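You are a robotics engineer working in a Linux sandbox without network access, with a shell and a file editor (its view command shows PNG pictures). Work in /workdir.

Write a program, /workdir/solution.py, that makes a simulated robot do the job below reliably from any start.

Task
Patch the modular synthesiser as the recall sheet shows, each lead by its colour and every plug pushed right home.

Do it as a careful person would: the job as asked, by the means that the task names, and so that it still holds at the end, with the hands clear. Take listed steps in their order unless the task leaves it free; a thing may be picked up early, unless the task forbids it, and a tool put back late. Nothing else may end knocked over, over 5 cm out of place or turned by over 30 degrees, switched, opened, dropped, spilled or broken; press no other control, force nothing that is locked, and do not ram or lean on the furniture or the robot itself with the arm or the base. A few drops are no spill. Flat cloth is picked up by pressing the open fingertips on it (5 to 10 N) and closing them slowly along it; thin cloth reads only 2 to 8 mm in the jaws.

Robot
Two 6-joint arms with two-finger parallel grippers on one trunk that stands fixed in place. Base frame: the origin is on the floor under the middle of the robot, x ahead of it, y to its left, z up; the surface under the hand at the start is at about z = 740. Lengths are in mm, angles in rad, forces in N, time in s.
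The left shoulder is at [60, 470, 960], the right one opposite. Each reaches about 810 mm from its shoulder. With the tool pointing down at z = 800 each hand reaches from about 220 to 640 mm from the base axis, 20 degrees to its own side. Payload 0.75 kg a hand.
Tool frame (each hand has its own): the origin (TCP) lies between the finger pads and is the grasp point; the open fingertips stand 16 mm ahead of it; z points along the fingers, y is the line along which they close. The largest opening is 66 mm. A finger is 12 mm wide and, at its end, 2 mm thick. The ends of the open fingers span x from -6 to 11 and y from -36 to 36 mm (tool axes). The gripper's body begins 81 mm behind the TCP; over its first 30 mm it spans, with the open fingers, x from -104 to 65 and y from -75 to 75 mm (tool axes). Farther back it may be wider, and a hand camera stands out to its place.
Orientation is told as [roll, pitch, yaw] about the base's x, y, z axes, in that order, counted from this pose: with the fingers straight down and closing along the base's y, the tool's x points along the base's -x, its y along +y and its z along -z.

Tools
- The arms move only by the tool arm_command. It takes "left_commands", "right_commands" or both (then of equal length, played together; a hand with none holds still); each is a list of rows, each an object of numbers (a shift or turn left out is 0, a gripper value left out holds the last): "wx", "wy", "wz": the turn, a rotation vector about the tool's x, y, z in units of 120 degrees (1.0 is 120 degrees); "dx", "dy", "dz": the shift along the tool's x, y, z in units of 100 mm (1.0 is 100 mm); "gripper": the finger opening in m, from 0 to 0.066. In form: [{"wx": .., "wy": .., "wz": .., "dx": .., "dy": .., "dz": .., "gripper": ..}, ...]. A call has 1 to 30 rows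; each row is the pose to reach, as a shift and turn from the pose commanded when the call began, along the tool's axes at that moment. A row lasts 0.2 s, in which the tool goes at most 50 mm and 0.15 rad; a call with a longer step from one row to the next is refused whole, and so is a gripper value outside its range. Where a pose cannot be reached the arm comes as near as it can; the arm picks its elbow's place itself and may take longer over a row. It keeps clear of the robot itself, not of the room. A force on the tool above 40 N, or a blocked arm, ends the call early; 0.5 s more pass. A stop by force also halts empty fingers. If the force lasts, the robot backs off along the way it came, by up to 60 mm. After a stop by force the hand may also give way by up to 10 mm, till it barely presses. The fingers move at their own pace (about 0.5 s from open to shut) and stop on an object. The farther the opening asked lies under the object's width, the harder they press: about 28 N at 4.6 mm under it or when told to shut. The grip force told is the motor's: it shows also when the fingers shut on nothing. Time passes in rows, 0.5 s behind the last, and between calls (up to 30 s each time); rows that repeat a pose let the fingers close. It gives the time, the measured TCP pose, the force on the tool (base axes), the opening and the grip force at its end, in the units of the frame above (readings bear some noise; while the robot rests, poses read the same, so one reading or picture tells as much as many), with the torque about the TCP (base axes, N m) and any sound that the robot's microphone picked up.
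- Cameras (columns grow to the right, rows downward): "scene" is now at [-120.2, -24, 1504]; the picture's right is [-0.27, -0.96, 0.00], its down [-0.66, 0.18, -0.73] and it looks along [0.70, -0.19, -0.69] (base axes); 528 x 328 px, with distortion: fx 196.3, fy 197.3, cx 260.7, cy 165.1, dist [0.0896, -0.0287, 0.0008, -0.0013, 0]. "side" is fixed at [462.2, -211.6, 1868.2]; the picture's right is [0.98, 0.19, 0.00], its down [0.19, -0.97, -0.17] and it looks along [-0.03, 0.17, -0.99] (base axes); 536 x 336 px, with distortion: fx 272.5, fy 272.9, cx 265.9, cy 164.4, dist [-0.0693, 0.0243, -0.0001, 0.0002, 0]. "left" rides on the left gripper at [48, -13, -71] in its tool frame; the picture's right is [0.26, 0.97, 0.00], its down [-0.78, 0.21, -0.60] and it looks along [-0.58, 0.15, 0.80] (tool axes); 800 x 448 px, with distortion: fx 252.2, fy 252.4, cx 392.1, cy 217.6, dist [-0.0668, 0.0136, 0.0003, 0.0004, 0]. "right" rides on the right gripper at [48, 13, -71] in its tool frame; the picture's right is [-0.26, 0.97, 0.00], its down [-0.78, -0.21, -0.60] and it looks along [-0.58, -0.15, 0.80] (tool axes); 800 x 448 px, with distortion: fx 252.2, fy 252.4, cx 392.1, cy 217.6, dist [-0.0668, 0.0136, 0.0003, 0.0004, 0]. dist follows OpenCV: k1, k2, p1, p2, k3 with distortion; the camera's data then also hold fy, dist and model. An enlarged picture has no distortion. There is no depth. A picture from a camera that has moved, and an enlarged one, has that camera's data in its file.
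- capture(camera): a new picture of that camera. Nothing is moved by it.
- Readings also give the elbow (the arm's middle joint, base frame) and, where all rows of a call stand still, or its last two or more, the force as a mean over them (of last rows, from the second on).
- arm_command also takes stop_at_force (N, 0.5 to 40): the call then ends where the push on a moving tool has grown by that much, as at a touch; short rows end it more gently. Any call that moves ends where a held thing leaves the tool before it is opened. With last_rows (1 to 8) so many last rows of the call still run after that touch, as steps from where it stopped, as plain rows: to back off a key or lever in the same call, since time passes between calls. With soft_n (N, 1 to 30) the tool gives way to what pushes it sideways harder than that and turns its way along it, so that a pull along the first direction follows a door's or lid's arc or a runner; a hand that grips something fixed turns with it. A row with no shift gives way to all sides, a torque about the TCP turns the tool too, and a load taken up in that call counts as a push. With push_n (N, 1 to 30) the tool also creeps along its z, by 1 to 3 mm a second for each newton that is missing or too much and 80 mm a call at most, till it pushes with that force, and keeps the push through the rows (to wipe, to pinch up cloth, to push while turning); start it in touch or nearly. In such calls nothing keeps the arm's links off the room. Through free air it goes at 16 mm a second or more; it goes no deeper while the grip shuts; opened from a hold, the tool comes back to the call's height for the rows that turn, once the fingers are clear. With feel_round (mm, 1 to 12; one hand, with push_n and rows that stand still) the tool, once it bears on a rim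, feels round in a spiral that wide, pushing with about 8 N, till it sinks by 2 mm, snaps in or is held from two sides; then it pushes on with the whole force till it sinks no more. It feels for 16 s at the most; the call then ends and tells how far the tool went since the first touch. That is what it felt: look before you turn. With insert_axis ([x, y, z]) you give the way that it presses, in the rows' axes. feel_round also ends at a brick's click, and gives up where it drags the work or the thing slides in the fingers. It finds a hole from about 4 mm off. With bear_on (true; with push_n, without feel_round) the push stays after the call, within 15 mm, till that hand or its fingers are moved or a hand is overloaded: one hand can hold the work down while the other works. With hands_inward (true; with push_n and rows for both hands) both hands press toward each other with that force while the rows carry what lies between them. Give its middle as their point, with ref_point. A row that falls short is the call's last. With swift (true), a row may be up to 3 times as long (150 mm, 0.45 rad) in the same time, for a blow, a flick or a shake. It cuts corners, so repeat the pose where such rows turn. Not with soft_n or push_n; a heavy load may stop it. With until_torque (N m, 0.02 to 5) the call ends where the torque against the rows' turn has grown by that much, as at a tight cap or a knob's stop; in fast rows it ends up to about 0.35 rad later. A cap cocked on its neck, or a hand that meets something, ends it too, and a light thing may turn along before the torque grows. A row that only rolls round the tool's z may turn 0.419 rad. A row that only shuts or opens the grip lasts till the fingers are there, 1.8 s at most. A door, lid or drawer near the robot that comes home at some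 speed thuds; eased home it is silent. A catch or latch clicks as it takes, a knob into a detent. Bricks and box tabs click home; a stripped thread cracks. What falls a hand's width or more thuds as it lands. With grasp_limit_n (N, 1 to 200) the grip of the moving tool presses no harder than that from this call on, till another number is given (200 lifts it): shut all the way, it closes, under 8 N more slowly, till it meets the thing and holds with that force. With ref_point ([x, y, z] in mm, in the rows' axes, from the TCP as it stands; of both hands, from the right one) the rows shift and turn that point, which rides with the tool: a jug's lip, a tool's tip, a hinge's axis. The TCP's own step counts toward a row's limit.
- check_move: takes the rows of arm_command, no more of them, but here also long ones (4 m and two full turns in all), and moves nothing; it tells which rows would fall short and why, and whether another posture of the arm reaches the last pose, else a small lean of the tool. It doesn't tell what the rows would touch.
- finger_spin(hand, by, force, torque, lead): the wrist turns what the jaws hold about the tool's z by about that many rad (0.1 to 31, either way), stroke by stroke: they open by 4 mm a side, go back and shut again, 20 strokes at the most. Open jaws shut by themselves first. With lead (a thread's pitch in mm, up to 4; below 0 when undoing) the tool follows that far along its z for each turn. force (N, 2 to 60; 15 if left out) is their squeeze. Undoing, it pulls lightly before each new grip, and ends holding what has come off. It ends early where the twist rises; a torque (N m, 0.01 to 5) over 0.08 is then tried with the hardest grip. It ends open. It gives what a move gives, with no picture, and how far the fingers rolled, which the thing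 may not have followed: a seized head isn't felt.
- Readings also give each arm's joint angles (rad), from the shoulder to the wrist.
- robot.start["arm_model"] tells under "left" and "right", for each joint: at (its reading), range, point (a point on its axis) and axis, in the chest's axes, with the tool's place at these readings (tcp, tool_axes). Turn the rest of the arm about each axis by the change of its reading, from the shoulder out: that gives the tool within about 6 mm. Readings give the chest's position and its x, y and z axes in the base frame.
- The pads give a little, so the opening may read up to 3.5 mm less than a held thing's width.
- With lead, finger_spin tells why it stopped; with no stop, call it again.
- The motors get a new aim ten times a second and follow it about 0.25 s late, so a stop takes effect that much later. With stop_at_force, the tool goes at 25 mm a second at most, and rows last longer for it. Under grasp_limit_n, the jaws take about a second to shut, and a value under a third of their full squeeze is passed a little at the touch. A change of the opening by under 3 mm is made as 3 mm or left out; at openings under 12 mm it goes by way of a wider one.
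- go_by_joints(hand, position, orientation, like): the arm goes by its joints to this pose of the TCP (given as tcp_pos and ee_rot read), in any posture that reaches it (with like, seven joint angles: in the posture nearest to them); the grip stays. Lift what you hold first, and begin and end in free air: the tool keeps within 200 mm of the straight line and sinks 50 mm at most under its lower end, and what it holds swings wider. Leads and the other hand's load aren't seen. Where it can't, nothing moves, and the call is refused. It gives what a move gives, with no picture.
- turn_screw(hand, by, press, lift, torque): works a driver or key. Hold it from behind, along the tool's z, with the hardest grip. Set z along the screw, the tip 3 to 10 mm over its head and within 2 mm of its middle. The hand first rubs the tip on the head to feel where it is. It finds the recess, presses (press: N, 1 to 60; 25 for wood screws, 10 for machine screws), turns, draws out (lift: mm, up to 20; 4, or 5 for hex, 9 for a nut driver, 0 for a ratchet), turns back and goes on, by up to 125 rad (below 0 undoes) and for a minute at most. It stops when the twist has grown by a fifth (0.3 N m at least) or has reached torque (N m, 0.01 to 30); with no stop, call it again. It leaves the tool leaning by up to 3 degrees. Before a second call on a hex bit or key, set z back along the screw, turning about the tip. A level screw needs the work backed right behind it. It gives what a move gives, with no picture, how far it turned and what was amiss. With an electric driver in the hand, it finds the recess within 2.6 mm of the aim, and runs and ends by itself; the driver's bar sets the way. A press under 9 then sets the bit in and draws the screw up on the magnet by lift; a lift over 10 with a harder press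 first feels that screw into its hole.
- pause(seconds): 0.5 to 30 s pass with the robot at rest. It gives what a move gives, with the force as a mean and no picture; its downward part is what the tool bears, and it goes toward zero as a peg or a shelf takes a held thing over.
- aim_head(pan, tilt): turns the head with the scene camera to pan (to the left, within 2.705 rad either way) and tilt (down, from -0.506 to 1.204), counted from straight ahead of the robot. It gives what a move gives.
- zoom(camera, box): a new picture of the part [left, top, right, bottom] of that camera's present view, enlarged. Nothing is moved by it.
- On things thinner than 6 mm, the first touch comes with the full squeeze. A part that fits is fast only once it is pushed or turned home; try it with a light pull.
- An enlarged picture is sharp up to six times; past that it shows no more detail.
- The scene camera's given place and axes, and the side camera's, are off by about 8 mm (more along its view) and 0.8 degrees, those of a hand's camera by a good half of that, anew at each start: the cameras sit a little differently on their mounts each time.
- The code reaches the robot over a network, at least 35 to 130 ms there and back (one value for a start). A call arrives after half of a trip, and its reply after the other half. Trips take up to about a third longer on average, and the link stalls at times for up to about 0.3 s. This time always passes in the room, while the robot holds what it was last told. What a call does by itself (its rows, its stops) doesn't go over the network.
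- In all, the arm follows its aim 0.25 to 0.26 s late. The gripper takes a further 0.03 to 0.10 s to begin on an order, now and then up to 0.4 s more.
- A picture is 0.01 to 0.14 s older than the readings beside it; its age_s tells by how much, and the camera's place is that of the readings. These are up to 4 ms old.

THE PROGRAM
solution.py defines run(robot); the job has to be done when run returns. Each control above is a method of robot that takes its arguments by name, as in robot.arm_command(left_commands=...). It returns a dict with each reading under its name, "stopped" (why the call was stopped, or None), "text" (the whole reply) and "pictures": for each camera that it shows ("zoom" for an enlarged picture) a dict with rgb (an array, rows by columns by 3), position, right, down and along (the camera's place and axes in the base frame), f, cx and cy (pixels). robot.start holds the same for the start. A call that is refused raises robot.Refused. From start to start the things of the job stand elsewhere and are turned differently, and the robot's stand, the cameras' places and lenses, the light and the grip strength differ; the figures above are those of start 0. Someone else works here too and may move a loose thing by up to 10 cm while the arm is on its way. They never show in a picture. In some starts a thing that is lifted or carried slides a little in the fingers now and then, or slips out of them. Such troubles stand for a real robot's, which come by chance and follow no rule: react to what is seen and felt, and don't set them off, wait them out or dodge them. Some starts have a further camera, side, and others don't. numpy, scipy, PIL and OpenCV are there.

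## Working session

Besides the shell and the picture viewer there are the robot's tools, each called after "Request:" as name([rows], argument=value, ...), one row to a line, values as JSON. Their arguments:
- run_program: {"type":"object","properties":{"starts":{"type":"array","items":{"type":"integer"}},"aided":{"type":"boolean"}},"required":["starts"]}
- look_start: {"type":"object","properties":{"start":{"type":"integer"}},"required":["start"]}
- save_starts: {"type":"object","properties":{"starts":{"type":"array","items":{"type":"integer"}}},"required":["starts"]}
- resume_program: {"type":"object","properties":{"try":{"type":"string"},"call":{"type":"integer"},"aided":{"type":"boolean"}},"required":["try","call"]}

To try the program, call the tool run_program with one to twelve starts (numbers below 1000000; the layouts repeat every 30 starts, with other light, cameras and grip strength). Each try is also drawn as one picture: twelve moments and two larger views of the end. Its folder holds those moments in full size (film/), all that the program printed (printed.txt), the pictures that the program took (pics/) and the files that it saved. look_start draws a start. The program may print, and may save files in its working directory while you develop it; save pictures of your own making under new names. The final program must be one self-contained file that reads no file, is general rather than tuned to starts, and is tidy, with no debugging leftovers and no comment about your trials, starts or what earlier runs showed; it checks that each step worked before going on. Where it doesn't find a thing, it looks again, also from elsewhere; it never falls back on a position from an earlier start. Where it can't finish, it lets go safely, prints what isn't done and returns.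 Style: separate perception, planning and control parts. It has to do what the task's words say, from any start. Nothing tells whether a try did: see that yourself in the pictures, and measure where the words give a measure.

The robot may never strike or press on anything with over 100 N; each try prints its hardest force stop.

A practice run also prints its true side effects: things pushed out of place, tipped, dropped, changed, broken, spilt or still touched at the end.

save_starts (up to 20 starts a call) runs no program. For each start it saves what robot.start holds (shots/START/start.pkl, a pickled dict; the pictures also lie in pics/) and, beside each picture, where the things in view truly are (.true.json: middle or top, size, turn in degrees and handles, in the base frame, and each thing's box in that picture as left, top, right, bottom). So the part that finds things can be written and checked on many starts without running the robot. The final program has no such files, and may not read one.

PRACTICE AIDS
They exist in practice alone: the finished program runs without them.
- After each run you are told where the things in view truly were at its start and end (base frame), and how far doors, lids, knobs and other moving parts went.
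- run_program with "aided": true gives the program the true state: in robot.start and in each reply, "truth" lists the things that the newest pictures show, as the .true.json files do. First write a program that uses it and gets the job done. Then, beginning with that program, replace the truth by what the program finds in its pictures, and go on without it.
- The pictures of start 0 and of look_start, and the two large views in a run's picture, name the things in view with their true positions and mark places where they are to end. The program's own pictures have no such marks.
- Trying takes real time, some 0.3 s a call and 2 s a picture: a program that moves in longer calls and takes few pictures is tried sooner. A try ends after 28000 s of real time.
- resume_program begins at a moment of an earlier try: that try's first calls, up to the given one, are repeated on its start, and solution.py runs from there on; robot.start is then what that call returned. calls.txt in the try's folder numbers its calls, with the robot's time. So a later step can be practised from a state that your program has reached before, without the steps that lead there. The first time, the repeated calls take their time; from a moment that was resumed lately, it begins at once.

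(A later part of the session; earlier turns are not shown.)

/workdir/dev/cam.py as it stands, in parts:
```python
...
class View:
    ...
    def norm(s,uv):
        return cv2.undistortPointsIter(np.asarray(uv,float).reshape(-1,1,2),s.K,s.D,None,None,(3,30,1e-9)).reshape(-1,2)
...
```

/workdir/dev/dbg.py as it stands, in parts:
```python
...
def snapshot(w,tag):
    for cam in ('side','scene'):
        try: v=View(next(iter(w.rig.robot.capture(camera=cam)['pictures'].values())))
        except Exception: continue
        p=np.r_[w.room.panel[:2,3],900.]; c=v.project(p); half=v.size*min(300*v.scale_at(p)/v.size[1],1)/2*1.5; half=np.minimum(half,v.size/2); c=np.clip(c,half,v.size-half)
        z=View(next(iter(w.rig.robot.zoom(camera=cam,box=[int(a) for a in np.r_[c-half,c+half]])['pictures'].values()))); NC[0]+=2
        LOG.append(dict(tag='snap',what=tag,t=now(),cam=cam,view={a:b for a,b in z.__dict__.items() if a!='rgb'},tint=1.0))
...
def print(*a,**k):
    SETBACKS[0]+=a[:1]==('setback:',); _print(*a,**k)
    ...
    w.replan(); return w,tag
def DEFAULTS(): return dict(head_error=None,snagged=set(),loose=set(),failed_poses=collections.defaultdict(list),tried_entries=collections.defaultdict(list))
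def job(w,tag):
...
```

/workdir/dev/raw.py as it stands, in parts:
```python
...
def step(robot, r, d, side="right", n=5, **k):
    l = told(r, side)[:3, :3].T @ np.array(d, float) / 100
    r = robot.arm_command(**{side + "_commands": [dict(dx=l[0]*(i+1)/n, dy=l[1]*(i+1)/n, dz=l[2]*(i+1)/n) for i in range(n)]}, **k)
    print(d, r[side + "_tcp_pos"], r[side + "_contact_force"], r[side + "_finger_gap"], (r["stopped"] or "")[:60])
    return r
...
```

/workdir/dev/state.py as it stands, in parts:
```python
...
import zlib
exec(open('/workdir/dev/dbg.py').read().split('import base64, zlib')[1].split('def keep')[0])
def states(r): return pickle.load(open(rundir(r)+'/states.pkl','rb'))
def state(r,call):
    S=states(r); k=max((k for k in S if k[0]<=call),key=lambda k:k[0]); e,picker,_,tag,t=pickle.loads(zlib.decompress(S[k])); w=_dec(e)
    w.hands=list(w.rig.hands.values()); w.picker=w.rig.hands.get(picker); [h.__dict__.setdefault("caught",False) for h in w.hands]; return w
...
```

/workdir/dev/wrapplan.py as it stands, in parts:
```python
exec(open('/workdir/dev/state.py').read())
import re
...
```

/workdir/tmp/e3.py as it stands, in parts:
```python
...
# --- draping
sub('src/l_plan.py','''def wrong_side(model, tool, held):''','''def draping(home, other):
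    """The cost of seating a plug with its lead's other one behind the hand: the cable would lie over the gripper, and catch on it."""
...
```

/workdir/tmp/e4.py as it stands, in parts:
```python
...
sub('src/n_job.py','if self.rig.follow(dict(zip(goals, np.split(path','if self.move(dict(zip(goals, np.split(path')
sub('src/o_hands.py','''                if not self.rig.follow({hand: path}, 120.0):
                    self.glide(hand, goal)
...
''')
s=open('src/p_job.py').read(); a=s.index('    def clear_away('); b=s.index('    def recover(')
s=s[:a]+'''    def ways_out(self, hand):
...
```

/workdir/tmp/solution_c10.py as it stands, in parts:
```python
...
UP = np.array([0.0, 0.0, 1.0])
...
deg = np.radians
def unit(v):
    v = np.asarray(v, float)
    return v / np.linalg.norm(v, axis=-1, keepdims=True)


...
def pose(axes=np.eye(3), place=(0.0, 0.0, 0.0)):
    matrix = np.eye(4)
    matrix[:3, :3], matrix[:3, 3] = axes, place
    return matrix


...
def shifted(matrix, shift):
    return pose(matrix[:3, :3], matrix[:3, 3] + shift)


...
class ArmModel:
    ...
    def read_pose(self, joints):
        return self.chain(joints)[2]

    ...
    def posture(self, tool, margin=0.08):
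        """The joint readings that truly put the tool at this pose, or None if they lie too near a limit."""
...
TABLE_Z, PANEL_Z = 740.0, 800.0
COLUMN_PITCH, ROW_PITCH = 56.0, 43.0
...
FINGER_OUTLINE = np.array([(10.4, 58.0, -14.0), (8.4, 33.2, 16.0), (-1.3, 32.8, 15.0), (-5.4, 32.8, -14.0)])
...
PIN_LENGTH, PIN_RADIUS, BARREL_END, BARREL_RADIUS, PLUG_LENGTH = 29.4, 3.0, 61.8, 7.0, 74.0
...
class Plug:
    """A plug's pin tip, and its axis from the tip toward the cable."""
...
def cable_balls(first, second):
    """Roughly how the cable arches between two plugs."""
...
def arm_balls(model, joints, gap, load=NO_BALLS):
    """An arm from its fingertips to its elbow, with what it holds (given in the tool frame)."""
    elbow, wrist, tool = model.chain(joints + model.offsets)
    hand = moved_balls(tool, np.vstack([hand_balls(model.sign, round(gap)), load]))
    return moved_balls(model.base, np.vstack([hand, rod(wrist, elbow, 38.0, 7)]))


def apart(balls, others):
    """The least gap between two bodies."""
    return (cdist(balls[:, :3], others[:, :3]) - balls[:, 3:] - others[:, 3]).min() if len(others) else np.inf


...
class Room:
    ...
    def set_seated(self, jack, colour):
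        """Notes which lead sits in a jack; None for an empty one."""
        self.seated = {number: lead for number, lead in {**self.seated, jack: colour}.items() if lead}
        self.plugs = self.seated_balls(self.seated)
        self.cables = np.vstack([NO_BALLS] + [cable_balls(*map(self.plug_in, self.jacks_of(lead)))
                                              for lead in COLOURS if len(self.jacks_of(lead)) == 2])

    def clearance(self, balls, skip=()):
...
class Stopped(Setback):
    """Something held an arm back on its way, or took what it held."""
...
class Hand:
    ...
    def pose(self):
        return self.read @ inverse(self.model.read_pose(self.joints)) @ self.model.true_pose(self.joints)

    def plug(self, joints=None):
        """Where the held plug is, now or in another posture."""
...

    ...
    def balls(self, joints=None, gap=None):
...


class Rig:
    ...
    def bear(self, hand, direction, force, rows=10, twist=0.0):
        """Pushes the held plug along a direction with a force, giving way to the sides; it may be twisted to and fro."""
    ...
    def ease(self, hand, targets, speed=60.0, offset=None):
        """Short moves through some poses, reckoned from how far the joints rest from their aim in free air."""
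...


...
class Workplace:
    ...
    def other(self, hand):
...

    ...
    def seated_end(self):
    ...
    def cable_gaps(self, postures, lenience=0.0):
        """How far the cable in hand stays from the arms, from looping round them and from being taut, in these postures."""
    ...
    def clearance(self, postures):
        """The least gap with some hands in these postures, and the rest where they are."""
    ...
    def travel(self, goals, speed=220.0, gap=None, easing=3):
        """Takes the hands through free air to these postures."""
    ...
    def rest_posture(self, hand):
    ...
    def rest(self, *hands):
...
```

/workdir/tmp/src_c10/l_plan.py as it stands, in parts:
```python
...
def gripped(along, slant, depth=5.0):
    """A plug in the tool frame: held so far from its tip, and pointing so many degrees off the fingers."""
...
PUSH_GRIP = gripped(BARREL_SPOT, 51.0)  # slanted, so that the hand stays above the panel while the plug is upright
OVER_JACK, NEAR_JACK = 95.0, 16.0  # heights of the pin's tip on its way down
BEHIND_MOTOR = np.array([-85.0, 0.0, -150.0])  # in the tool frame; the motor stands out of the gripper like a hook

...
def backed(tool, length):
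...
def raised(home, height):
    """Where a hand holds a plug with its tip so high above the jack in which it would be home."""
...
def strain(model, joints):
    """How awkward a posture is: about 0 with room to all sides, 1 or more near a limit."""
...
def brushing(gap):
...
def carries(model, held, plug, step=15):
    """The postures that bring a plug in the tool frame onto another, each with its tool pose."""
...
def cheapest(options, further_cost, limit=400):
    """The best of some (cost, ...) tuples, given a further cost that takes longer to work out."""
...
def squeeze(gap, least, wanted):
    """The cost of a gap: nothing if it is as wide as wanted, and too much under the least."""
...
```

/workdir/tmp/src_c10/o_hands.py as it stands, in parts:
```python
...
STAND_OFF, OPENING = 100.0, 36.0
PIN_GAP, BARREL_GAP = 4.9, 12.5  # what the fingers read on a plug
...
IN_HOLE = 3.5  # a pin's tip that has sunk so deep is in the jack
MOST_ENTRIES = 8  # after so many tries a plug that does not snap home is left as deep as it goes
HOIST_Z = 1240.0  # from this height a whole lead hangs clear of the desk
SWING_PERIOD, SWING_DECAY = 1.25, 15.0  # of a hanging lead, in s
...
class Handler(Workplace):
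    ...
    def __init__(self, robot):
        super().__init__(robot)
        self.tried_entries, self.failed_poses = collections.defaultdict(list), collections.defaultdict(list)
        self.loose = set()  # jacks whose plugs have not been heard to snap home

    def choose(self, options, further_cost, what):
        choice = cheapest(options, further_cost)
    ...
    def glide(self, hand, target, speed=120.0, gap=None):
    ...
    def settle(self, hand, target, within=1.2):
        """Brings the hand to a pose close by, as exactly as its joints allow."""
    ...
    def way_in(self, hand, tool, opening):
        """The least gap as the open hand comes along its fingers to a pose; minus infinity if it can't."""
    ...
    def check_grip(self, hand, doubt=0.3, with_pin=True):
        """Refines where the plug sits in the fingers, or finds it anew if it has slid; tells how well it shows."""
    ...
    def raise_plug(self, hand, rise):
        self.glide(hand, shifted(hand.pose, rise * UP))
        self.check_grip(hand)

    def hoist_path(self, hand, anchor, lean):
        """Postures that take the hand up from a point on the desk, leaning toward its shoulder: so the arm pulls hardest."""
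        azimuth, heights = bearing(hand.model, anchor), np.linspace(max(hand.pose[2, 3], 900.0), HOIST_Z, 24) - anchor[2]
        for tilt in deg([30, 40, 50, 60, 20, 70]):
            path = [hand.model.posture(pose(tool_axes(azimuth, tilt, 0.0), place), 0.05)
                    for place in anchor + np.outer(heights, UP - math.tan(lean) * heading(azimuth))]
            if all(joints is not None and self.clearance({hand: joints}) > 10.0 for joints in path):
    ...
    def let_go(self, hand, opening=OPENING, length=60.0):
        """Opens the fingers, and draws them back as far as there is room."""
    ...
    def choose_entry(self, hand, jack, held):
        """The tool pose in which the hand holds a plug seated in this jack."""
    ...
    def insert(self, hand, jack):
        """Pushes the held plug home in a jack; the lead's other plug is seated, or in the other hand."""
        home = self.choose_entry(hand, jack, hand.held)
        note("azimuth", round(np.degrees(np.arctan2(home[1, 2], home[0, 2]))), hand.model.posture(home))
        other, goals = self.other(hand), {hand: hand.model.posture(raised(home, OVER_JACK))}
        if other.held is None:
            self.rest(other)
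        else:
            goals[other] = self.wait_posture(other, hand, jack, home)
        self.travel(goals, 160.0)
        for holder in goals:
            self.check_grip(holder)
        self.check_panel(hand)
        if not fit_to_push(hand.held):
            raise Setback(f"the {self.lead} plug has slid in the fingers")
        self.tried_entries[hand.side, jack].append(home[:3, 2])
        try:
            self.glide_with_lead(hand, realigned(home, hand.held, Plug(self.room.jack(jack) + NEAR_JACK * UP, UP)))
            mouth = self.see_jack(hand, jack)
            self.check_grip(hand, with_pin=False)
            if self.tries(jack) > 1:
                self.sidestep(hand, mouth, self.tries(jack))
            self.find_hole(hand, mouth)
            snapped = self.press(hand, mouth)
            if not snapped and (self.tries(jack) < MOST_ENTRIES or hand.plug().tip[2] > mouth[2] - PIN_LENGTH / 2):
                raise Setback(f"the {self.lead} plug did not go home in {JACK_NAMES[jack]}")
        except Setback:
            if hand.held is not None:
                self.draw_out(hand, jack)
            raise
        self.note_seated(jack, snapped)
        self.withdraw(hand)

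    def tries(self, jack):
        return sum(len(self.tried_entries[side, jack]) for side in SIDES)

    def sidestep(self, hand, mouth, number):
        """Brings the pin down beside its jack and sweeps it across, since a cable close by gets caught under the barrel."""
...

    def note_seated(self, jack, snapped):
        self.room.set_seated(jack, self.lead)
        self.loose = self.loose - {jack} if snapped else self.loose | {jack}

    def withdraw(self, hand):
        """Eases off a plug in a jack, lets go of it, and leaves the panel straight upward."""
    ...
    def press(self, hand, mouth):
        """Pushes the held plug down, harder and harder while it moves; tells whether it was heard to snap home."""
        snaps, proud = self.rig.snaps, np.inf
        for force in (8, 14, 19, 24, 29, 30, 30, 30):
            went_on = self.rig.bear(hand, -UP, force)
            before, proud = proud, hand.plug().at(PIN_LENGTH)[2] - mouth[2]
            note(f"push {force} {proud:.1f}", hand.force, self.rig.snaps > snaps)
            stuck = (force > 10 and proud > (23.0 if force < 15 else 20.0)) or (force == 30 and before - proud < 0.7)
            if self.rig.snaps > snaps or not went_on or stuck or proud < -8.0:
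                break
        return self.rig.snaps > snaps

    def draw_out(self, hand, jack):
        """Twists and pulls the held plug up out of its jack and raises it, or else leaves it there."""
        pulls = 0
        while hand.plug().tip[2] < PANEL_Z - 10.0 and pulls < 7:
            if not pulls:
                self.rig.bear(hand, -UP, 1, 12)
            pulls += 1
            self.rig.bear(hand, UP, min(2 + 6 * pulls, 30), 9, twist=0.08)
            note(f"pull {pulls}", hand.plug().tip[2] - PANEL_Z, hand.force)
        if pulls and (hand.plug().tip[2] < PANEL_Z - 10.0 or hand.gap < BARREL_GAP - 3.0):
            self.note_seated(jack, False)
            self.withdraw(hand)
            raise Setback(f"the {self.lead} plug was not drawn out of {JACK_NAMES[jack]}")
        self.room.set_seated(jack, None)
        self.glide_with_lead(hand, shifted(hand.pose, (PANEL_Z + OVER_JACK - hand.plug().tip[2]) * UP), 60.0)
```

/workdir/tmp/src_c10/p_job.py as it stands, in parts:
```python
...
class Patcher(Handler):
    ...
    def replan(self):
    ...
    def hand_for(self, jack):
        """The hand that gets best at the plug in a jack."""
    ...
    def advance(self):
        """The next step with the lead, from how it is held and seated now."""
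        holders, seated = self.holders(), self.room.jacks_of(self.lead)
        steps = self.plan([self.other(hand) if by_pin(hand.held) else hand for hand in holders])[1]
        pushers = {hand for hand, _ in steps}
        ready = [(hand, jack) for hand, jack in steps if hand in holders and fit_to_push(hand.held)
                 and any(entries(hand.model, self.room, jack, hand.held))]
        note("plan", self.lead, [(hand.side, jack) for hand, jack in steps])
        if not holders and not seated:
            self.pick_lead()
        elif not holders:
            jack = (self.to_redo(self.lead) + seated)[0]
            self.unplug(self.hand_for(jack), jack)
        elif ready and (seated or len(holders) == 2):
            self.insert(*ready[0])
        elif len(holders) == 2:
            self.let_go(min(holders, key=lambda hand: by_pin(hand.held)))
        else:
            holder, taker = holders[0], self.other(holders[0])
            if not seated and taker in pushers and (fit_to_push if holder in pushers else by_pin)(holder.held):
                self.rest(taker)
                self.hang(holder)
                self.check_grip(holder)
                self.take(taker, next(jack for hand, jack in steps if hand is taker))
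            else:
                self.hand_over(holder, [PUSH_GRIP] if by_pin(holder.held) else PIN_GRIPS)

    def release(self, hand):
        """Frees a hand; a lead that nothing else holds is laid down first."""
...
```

View /workdir/tmp/m.png

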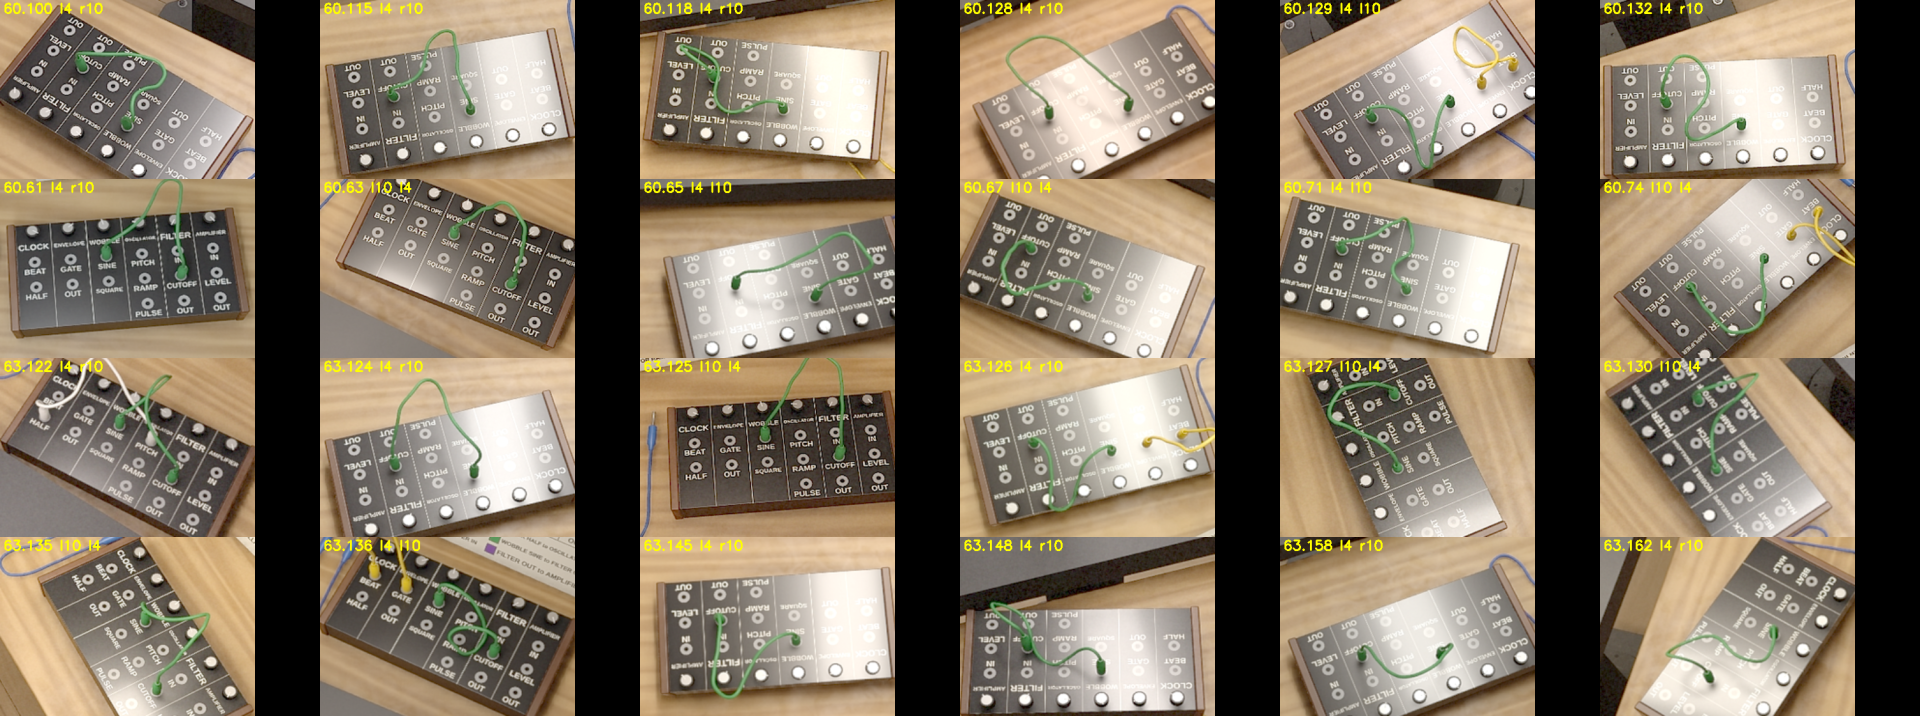

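```bash
cd /workdir && cat dev/ed.py && python3 - <<'E'
def sub(f,a,b):
    s=open(f).read(); assert s.count(a)==1,(f,a,s.count(a)); open(f,'w').write(s.replace(a,b))
o='src/o_hands.py'
sub(o,'''MOST_ENTRIES = 8  # after so many tries a plug that does not snap home is left as deep as it goes
''','''LONE_ENTRIES = 2  # after so many tries at a jack the other hand holds the cables away from it
MOST_ENTRIES = 9  # after so many tries a plug that does not snap home is left as deep as it goes
''')
sub(o,'''        self.loose = set()  # jacks whose plugs have not been heard to snap home
''','''        self.loose = set()  # jacks whose plugs have not been heard to snap home
        self.raked = collections.defaultdict(list)  # the ways along which the fingertips have been drawn across each jack
''')
sub(o,'''        other, goals = self.other(hand), {hand: hand.model.posture(raised(home, OVER_JACK))}
        if other.held is None:
            self.rest(other)
        else:
''','''        other, goals, helped = self.other(hand), {hand: hand.model.posture(raised(home, OVER_JACK))}, False
        if other.held is None:
            self.rest(other)
            helped = self.tries(jack) >= LONE_ENTRIES and len(self.raked[jack]) < 6 and self.rake(other, jack, home)
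        else:
''')
sub(o,'''            if self.tries(jack) > 1:
                self.sidestep(hand, mouth, self.tries(jack))
''','''            if self.tries(jack) > 1 and not helped:
                self.sidestep(hand, mouth, self.tries(jack))
''')
sub(o,'''        self.note_seated(jack, snapped)
        self.withdraw(hand)

    def tries''','''        self.note_seated(jack, snapped)
        self.withdraw(hand)
        if helped:
            self.let_go(other, 0.0, STAND_OFF)

    def tries''')
sub(o,'''    def note_seated(self, jack, snapped):''','''    def choose_rake(self, hand, jack, home):
        """The tool pose in which a rake across a jack ends, its way, and the posture in which the other hand waits; or None."""
        def bodies(tools):
            return np.vstack([arm_balls(hand.model, hand.model.posture(backed(tool, length)), 0.0)
                              for tool in tools for length in (0.0, STAND_OFF / 2, STAND_OFF)])

        def crush(tool, way, wait):
            stops = [shifted(tool, -length * way) for length in (0.0, RAKE_LENGTH / 2, RAKE_LENGTH)]
            if (gap := min(self.way_in(hand, stop, 0.0) for stop in stops)) < 2.0:
                return np.inf
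            cable = cable_balls(pusher.plug(wait), seated)
            return (squeeze(gap, 2.0, 10.0) + squeeze(apart(bodies(stops), pusher.balls(wait)), 10.0, 30.0)
                    + squeeze(apart(bodies(stops[:1]), pushing), 6.0, 25.0) + brushing(apart(bodies(stops), cable)))

        pusher, seated, above = self.other(hand), self.seated_end(), raised(home, OVER_JACK)
        pushing = np.vstack([pusher.balls(pusher.model.posture(raised(home, height))) for height in (-PIN_LENGTH, 10.0, 50.0, OVER_JACK)])
        waits = [pusher.model.posture(shifted(above, rise * UP - length * unit(home[:3, 2] * [1, 1, 0])))
                 for length, rise in ((110.0, 20.0), (70.0, 80.0), (50.0, 20.0), (0.0, 120.0))]
        waits = [joints for joints in waits if joints is not None and self.clearance({pusher: joints}) > 4.0
                 and min(self.cable_gaps({pusher: joints})) > 4.0]
        options = [(strain(hand.model, joints) + sum(2.0 * (way @ tried) ** 2 for tried in self.raked[jack]), tool, way, wait)
                   for rake in RAKES for way in map(heading, deg(np.arange(0, 360, 30)))
                   for joints, tool in carries(hand.model, rake, Plug(self.room.jack(jack) + RAKE_END * way - UP, UP), 20)
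                   if way @ tool[:3, 2] < 0.1 and apart(arm_balls(hand.model, joints, 0.0), np.vstack([pushing, self.room.plugs])) > 4.0
                   for wait in waits]
        return cheapest(options, crush)

    def rake(self, hand, jack, home):
        """Draws the shut fingertips across a jack and keeps them beside it, with any cable that lay there; tells whether it could."""
        if (choice := self.choose_rake(hand, jack, home)) is None:
            return False
        tool, way, wait = choice
        start = shifted(tool, -RAKE_LENGTH * way)
        note("rake", way, tool[:3, 2], tool[:3, 0])
        self.raked[jack].append(way)
        self.travel({self.other(hand): wait}, 160.0)
        self.travel({hand: hand.model.posture(backed(start, STAND_OFF))}, gap=0.0)
        self.glide(hand, backed(start, 14.0), 60.0)
        self.settle(hand, backed(start, 10.0), 2.0)
        snapshot(self, "rake")
        if not self.rig.ease(hand, [start, tool], 30.0):
            raise Stopped(f"the {hand.side} hand was stopped ({self.rig.reply['stopped']})")
        note("raked", hand.pose[:3, 3] - tool[:3, 3], hand.force)
        snapshot(self, "raked")
        return True

    def note_seated(self, jack, snapped):''')
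sub(o,'''        """Pushes the held plug down, harder and harder while it moves; tells whether it was heard to snap home."""
        snaps, proud = self.rig.snaps, np.inf
        for force in (8, 14, 19, 24, 29, 30, 30, 30):
            went_on = self.rig.bear(hand, -UP, force)
''','''        """Pushes the held plug down, harder and harder, and twists it if it sticks; tells whether it was heard to snap home."""
        snaps, proud, stuck = self.rig.snaps, np.inf, False
        for force in (8, 14, 19, 24, 29, 30, 30, 30):
            twist = 0.14 * stuck
            went_on = self.rig.bear(hand, -UP, force, twist=twist)
''')
sub(o,'''            if self.rig.snaps > snaps or not went_on or stuck or proud < -8.0:
''','''            if self.rig.snaps > snaps or not went_on or (stuck and (twist or proud > 25.0)) or proud < -8.0:
''')
sub(o,'''        while hand.plug().tip[2] < PANEL_Z - 10.0 and pulls < 7:
''','''        while self.sticks_in(hand, jack) and pulls < 7:
''')
sub(o,'''        if pulls and (hand.plug().tip[2] < PANEL_Z - 10.0 or hand.gap < BARREL_GAP - 3.0):
''','''        if pulls and (self.sticks_in(hand, jack) or hand.gap < BARREL_GAP - 3.0):
''')
sub(o,'''    def draw_out(self, hand, jack):''','''    def sticks_in(self, hand, jack):
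        """Whether the pin of the held plug is in a jack."""
        offset = hand.plug().tip - self.room.jack(jack)
        return offset[2] < -IN_HOLE and np.linalg.norm(offset[:2]) < ROW_PITCH

    def draw_out(self, hand, jack):''')
sub('src/l_plan.py','''BEHIND_MOTOR =''','''RAKES = [Plug(FINGER_OUTLINE[1 if slant > 0 else 2] * [1, 0, 1], gripped(0.0, slant).axis)
         for slant in (-35, -20, 20, 35)]  # the lowest corner of the shut fingers, as if it were the tip of a plug
RAKE_LENGTH, RAKE_END = 50.0, 33.0  # how far the fingertips are drawn over the panel, and how far from the jack they stop
BEHIND_MOTOR =''')
p='src/p_job.py'
sub(p,'''            self.insert(*ready[0])
''','''            self.insert(*min(ready, key=lambda step: self.tries(step[1]) >= LONE_ENTRIES))
''')
sub(p,'''                self.check_grip(hand)
            except Setback as setback:
                print("setback:", setback)
                self.release(hand)
''','''                self.check_grip(hand)
                for jack in self.patch[self.lead]:
                    if self.sticks_in(hand, jack):
                        self.draw_out(hand, jack)
            except Setback as setback:
                print("setback:", setback)
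                self.release(hand)
''')
sub('dev/dbg.py',"def DEFAULTS(): return dict(","def DEFAULTS(): return dict(raked=collections.defaultdict(list),")
E
head -30 dev/load.py
cat > dev/rk.py <<'E'
# offline: is there a rake for each second plug, in the kept states?
exec(open('/workdir/dev/state.py').read())
import glob
note=lambda *a:None
for r in sys.argv[1:]:
    S=states(r); out=[]
    k=max(k for k in S if k[1]=='advance'); w=state(r,k[0]); w.raked=collections.defaultdict(list); w.tried_entries=collections.defaultdict(list)
    order=['green','yellow','white','red','blue','purple']
    for lead,jack in (('white',6),('red',7),('red',9),('blue',13),('purple',11),('purple',12)):
        w.room.seated={j:c for c in order[:order.index(lead)+1] for j in w.patch[c] if j!=jack}; w.room.set_seated(None,None); w.lead=lead; w.replan()
        for h in w.hands: h.joints=w.rest_posture(h); h.read=h.model.read_pose(h.joints); h.held=None; h.gap=24.
        hand=w.hand_for(jack); hand.held=PUSH_GRIP; hand.gap=12.5
        t=time.time()
        try:
            home=w.choose_entry(hand,jack,PUSH_GRIP); w.raked.clear(); res=[]
            for _ in range(2):
                c=w.choose_rake(w.other(hand),jack,home)
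                if c is None: res.append('-'); break
                w.raked[jack].append(c[1]); res.append(f"{np.degrees(np.arctan2(c[1][1],c[1][0])):.0f}")
            out.append(f"{jack}{hand.side[0]}{np.degrees(np.arctan2(home[1,2],home[0,2])):.0f}:{'/'.join(res)}({time.time()-t:.0f}s)")
        except Setback as e: out.append(f"{jack}:{e}")
    print(r,w.room.panel[:2,3].round(),*out,flush=True)
E
(timeout 100 python3 dev/rk.py 63.162 63.124 63.126 63.130 > tmp/rk1.txt 2>&1 &); timeout 100 python3 dev/rk.py 63.122 63.125 63.127 63.145; cat tmp/rk1.txt
```

```text
def _f(f): return '/workdir/'+(f if f.endswith('.py') else f'src/{f}.py')
def sub(f,a,b,n=1):
    f=_f(f); s=open(f).read(); assert s.count(a)>=1,(f,a); open(f,'w').write(s.replace(a,b,n))
def cut(f,a,b,new):
    f=_f(f); s=open(f).read(); i=s.index(a); j=s.index(b,i) if b else len(s); open(f,'w').write(s[:i]+new+s[j:])
note=lambda *a:None
import glob, pickle, sys, time, json
for _f in sorted(glob.glob('/workdir/src/*.py')): exec(compile(open(_f).read(),_f,'exec'))
np.set_printoptions(precision=2,suppress=True,linewidth=200)
def start(i): return pickle.load(open(f'/workdir/shots/{i}/start.pkl','rb'))
def rundir(n):
    a=str(n).split('.'); return sorted(glob.glob(f'/workdir/runs/{int(a[0]):03d}_start{a[1] if len(a)>1 else "*"}'))[0]
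def pic(f):
    d=json.load(open(f[:-4]+'.json')); d['rgb']=cv2.imread(f)[...,::-1]; return View(d)
def pics(n,pat='*'): return sorted(glob.glob(rundir(n)+f'/pics/{pat}.png'),key=lambda f:int(f.split('/')[-1].split('_')[0]))
def save(name,im): cv2.imwrite('/workdir/tmp/'+name,np.clip(im,0,255).astype(np.uint8)[...,::-1] if im.ndim==3 else np.clip(im,0,255).astype(np.uint8))
def logged(n):
    L=pickle.load(open(rundir(n)+'/log.pkl','rb')); fs=pics(n); J=[json.load(open(f[:-4]+'.json')) for f in fs]; k=0
    for l in L:
        for j in range(k,len(J)):
            if distance(J[j]['position'],l['view']['told'][:3,3])<0.2 and abs(J[j]['f']-l['view']['focal'][0])<0.2: l['file']=fs[j]; k=j+1; break
    return L
def asview(l):
    v=View.__new__(View); v.__dict__.update(l['view']); v.rgb=np.ascontiguousarray(cv2.imread(l['file'])[...,::-1].astype(np.float32)/l['tint'],np.float32); return v
def drawplug(v,plug,im=None,col=(0,255,0)):
    im=np.clip(v.rgb*1.3,0,255).astype(np.uint8).copy() if im is None else im
    for u in v.project(plug_outline(plug,v.eye)[0]):
        if np.all(np.abs(u)<5000): cv2.circle(im,(int(round(u[0]*8)),int(round(u[1]*8))),10,col,-1,cv2.LINE_AA,3)
    return im
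def unwarp(v,plug,res=8):
    c=plug.at(40.); side=unit(np.cross(plug.axis,c-v.eye)); F=pose(np.c_[side,plug.axis,np.cross(side,plug.axis)],plug.tip)
    return v.flatten(v.rgb,F,np.arange(-10,10,1/res),np.arange(-5,85,1/res))
63.122 [285. -54.] 6r100:-(0s) 7r-44:-(0s) 9r100:-(0s) 13r112:-(0s) 11r84:90/90(0s) 12r108:-(0s)
63.125 [342. -83.] 6r8:-(0s) 7l-32:-(0s) 9r96:-(0s) 13r108:-(0s) 11r-32:-(0s) 12r104:-(0s)
63.127 [388. -44.] 6r8:-(0s) 7l-28:-(0s) 9r100:-(0s) 13r104:-(0s) 11r-20:-(0s) 12r104:-(0s)
63.145 [ 447. -110.] 6r96:-(0s) 7r-44:-(0s) 9r96:-(0s) 13r92:-(0s) 11r-32:-(0s) 12r100:-(0s)
63.162 [352.  95.] 6l28:0/0(0s) 7l-20:-(0s) 9r40:-(0s) 13r132:150/90(0s) 11l-100:-150/-150(1s) 12r40:-(0s)
63.124 [ 446. -103.] 6r104:-(0s) 7r-40:-(0s) 9r104:-(0s) 13r92:-(0s) 11r-32:-(0s) 12r104:-(0s)
63.126 [399. -65.] 6r4:-(0s) 7r-40:-(0s) 9r96:-(0s) 13r104:-(0s) 11r-20:-(0s) 12r104:-(0s)
```

```bash
cd /workdir; wc -l src/*.py; diff -r src tmp/src_c10 | head -400
```

```text
   126 src/a_head.py
    89 src/b_arm.py
    83 src/c_view.py
   247 src/d_panel.py
   285 src/e_plug.py
    59 src/f_sheet.py
   176 src/k_room.py
   278 src/l_plan.py
   255 src/m_rig.py
   229 src/n_job.py
   597 src/o_hands.py
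   286 src/p_job.py
  2710 total
diff -r src/l_plan.py tmp/src_c10/l_plan.py
59,61d58
< RAKES = [Plug(FINGER_OUTLINE[1 if slant > 0 else 2] * [1, 0, 1], gripped(0.0, slant).axis)
<          for slant in (-35, -20, 20, 35)]  # the lowest corner of the shut fingers, as if it were the tip of a plug
< RAKE_LENGTH, RAKE_END = 50.0, 33.0  # how far the fingertips are drawn over the panel, and how far from the jack they stop
diff -r src/o_hands.py tmp/src_c10/o_hands.py
10,11c10
< LONE_ENTRIES = 2  # after so many tries at a jack the other hand holds the cables away from it
< MOST_ENTRIES = 9  # after so many tries a plug that does not snap home is left as deep as it goes
---
> MOST_ENTRIES = 8  # after so many tries a plug that does not snap home is left as deep as it goes
24d22
<         self.raked = collections.defaultdict(list)  # the ways along which the fingertips have been drawn across each jack
378c376
<         other, goals, helped = self.other(hand), {hand: hand.model.posture(raised(home, OVER_JACK))}, False
---
>         other, goals = self.other(hand), {hand: hand.model.posture(raised(home, OVER_JACK))}
381d378
<             helped = self.tries(jack) >= LONE_ENTRIES and len(self.raked[jack]) < 6 and self.rake(other, jack, home)
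395c392
<             if self.tries(jack) > 1 and not helped:
---
>             if self.tries(jack) > 1:
407,408d403
<         if helped:
<             self.let_go(other, 0.0, STAND_OFF)
426,471d420
<     def choose_rake(self, hand, jack, home):
<         """The tool pose in which a rake across a jack ends, its way, and the posture in which the other hand waits; or None."""
<         def bodies(tools):
<             return np.vstack([arm_balls(hand.model, hand.model.posture(backed(tool, length)), 0.0)
<                               for tool in tools for length in (0.0, STAND_OFF / 2, STAND_OFF)])
< 
<         def crush(tool, way, wait):
<             stops = [shifted(tool, -length * way) for length in (0.0, RAKE_LENGTH / 2, RAKE_LENGTH)]
<             if (gap := min(self.way_in(hand, stop, 0.0) for stop in stops)) < 2.0:
<                 return np.inf
<             cable = cable_balls(pusher.plug(wait), seated)
<             return (squeeze(gap, 2.0, 10.0) + squeeze(apart(bodies(stops), pusher.balls(wait)), 10.0, 30.0)
<                     + squeeze(apart(bodies(stops[:1]), pushing), 6.0, 25.0) + brushing(apart(bodies(stops), cable)))
< 
<         pusher, seated, above = self.other(hand), self.seated_end(), raised(home, OVER_JACK)
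<         pushing = np.vstack([pusher.balls(pusher.model.posture(raised(home, height))) for height in (-PIN_LENGTH, 10.0, 50.0, OVER_JACK)])
<         waits = [pusher.model.posture(shifted(above, rise * UP - length * unit(home[:3, 2] * [1, 1, 0])))
<                  for length, rise in ((110.0, 20.0), (70.0, 80.0), (50.0, 20.0), (0.0, 120.0))]
<         waits = [joints for joints in waits if joints is not None and self.clearance({pusher: joints}) > 4.0
<                  and min(self.cable_gaps({pusher: joints})) > 4.0]
<         options = [(strain(hand.model, joints) + sum(2.0 * (way @ tried) ** 2 for tried in self.raked[jack]), tool, way, wait)
<                    for rake in RAKES for way in map(heading, deg(np.arange(0, 360, 30)))
<                    for joints, tool in carries(hand.model, rake, Plug(self.room.jack(jack) + RAKE_END * way - UP, UP), 20)
<                    if way @ tool[:3, 2] < 0.1 and apart(arm_balls(hand.model, joints, 0.0), np.vstack([pushing, self.room.plugs])) > 4.0
<                    for wait in waits]
<         return cheapest(options, crush)
< 
<     def rake(self, hand, jack, home):
<         """Draws the shut fingertips across a jack and keeps them beside it, with any cable that lay there; tells whether it could."""
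<         if (choice := self.choose_rake(hand, jack, home)) is None:
<             return False
<         tool, way, wait = choice
<         start = shifted(tool, -RAKE_LENGTH * way)
<         note("rake", way, tool[:3, 2], tool[:3, 0])
<         self.raked[jack].append(way)
<         self.travel({self.other(hand): wait}, 160.0)
<         self.travel({hand: hand.model.posture(backed(start, STAND_OFF))}, gap=0.0)
<         self.glide(hand, backed(start, 14.0), 60.0)
<         self.settle(hand, backed(start, 10.0), 2.0)
<         snapshot(self, "rake")
<         if not self.rig.ease(hand, [start, tool], 30.0):
<             raise Stopped(f"the {hand.side} hand was stopped ({self.rig.reply['stopped']})")
<         note("raked", hand.pose[:3, 3] - tool[:3, 3], hand.force)
<         snapshot(self, "raked")
<         return True
< 
564,565c513,514
<         """Pushes the held plug down, harder and harder, and twists it if it sticks; tells whether it was heard to snap home."""
<         snaps, proud, stuck = self.rig.snaps, np.inf, False
---
>         """Pushes the held plug down, harder and harder while it moves; tells whether it was heard to snap home."""
>         snaps, proud = self.rig.snaps, np.inf
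567,568c516
<             twist = 0.14 * stuck
<             went_on = self.rig.bear(hand, -UP, force, twist=twist)
---
>             went_on = self.rig.bear(hand, -UP, force)
572c520
<             if self.rig.snaps > snaps or not went_on or (stuck and (twist or proud > 25.0)) or proud < -8.0:
---
>             if self.rig.snaps > snaps or not went_on or stuck or proud < -8.0:
576,580d523
<     def sticks_in(self, hand, jack):
<         """Whether the pin of the held plug is in a jack."""
<         offset = hand.plug().tip - self.room.jack(jack)
<         return offset[2] < -IN_HOLE and np.linalg.norm(offset[:2]) < ROW_PITCH
< 
584c527
<         while self.sticks_in(hand, jack) and pulls < 7:
---
>         while hand.plug().tip[2] < PANEL_Z - 10.0 and pulls < 7:
590c533
<         if pulls and (self.sticks_in(hand, jack) or hand.gap < BARREL_GAP - 3.0):
---
>         if pulls and (hand.plug().tip[2] < PANEL_Z - 10.0 or hand.gap < BARREL_GAP - 3.0):
diff -r src/p_job.py tmp/src_c10/p_job.py
136c136
<             self.insert(*min(ready, key=lambda step: self.tries(step[1]) >= LONE_ENTRIES))
---
>             self.insert(*ready[0])
187,189d186
<                 for jack in self.patch[self.lead]:
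<                     if self.sticks_in(hand, jack):
<                         self.draw_out(hand, jack)
```

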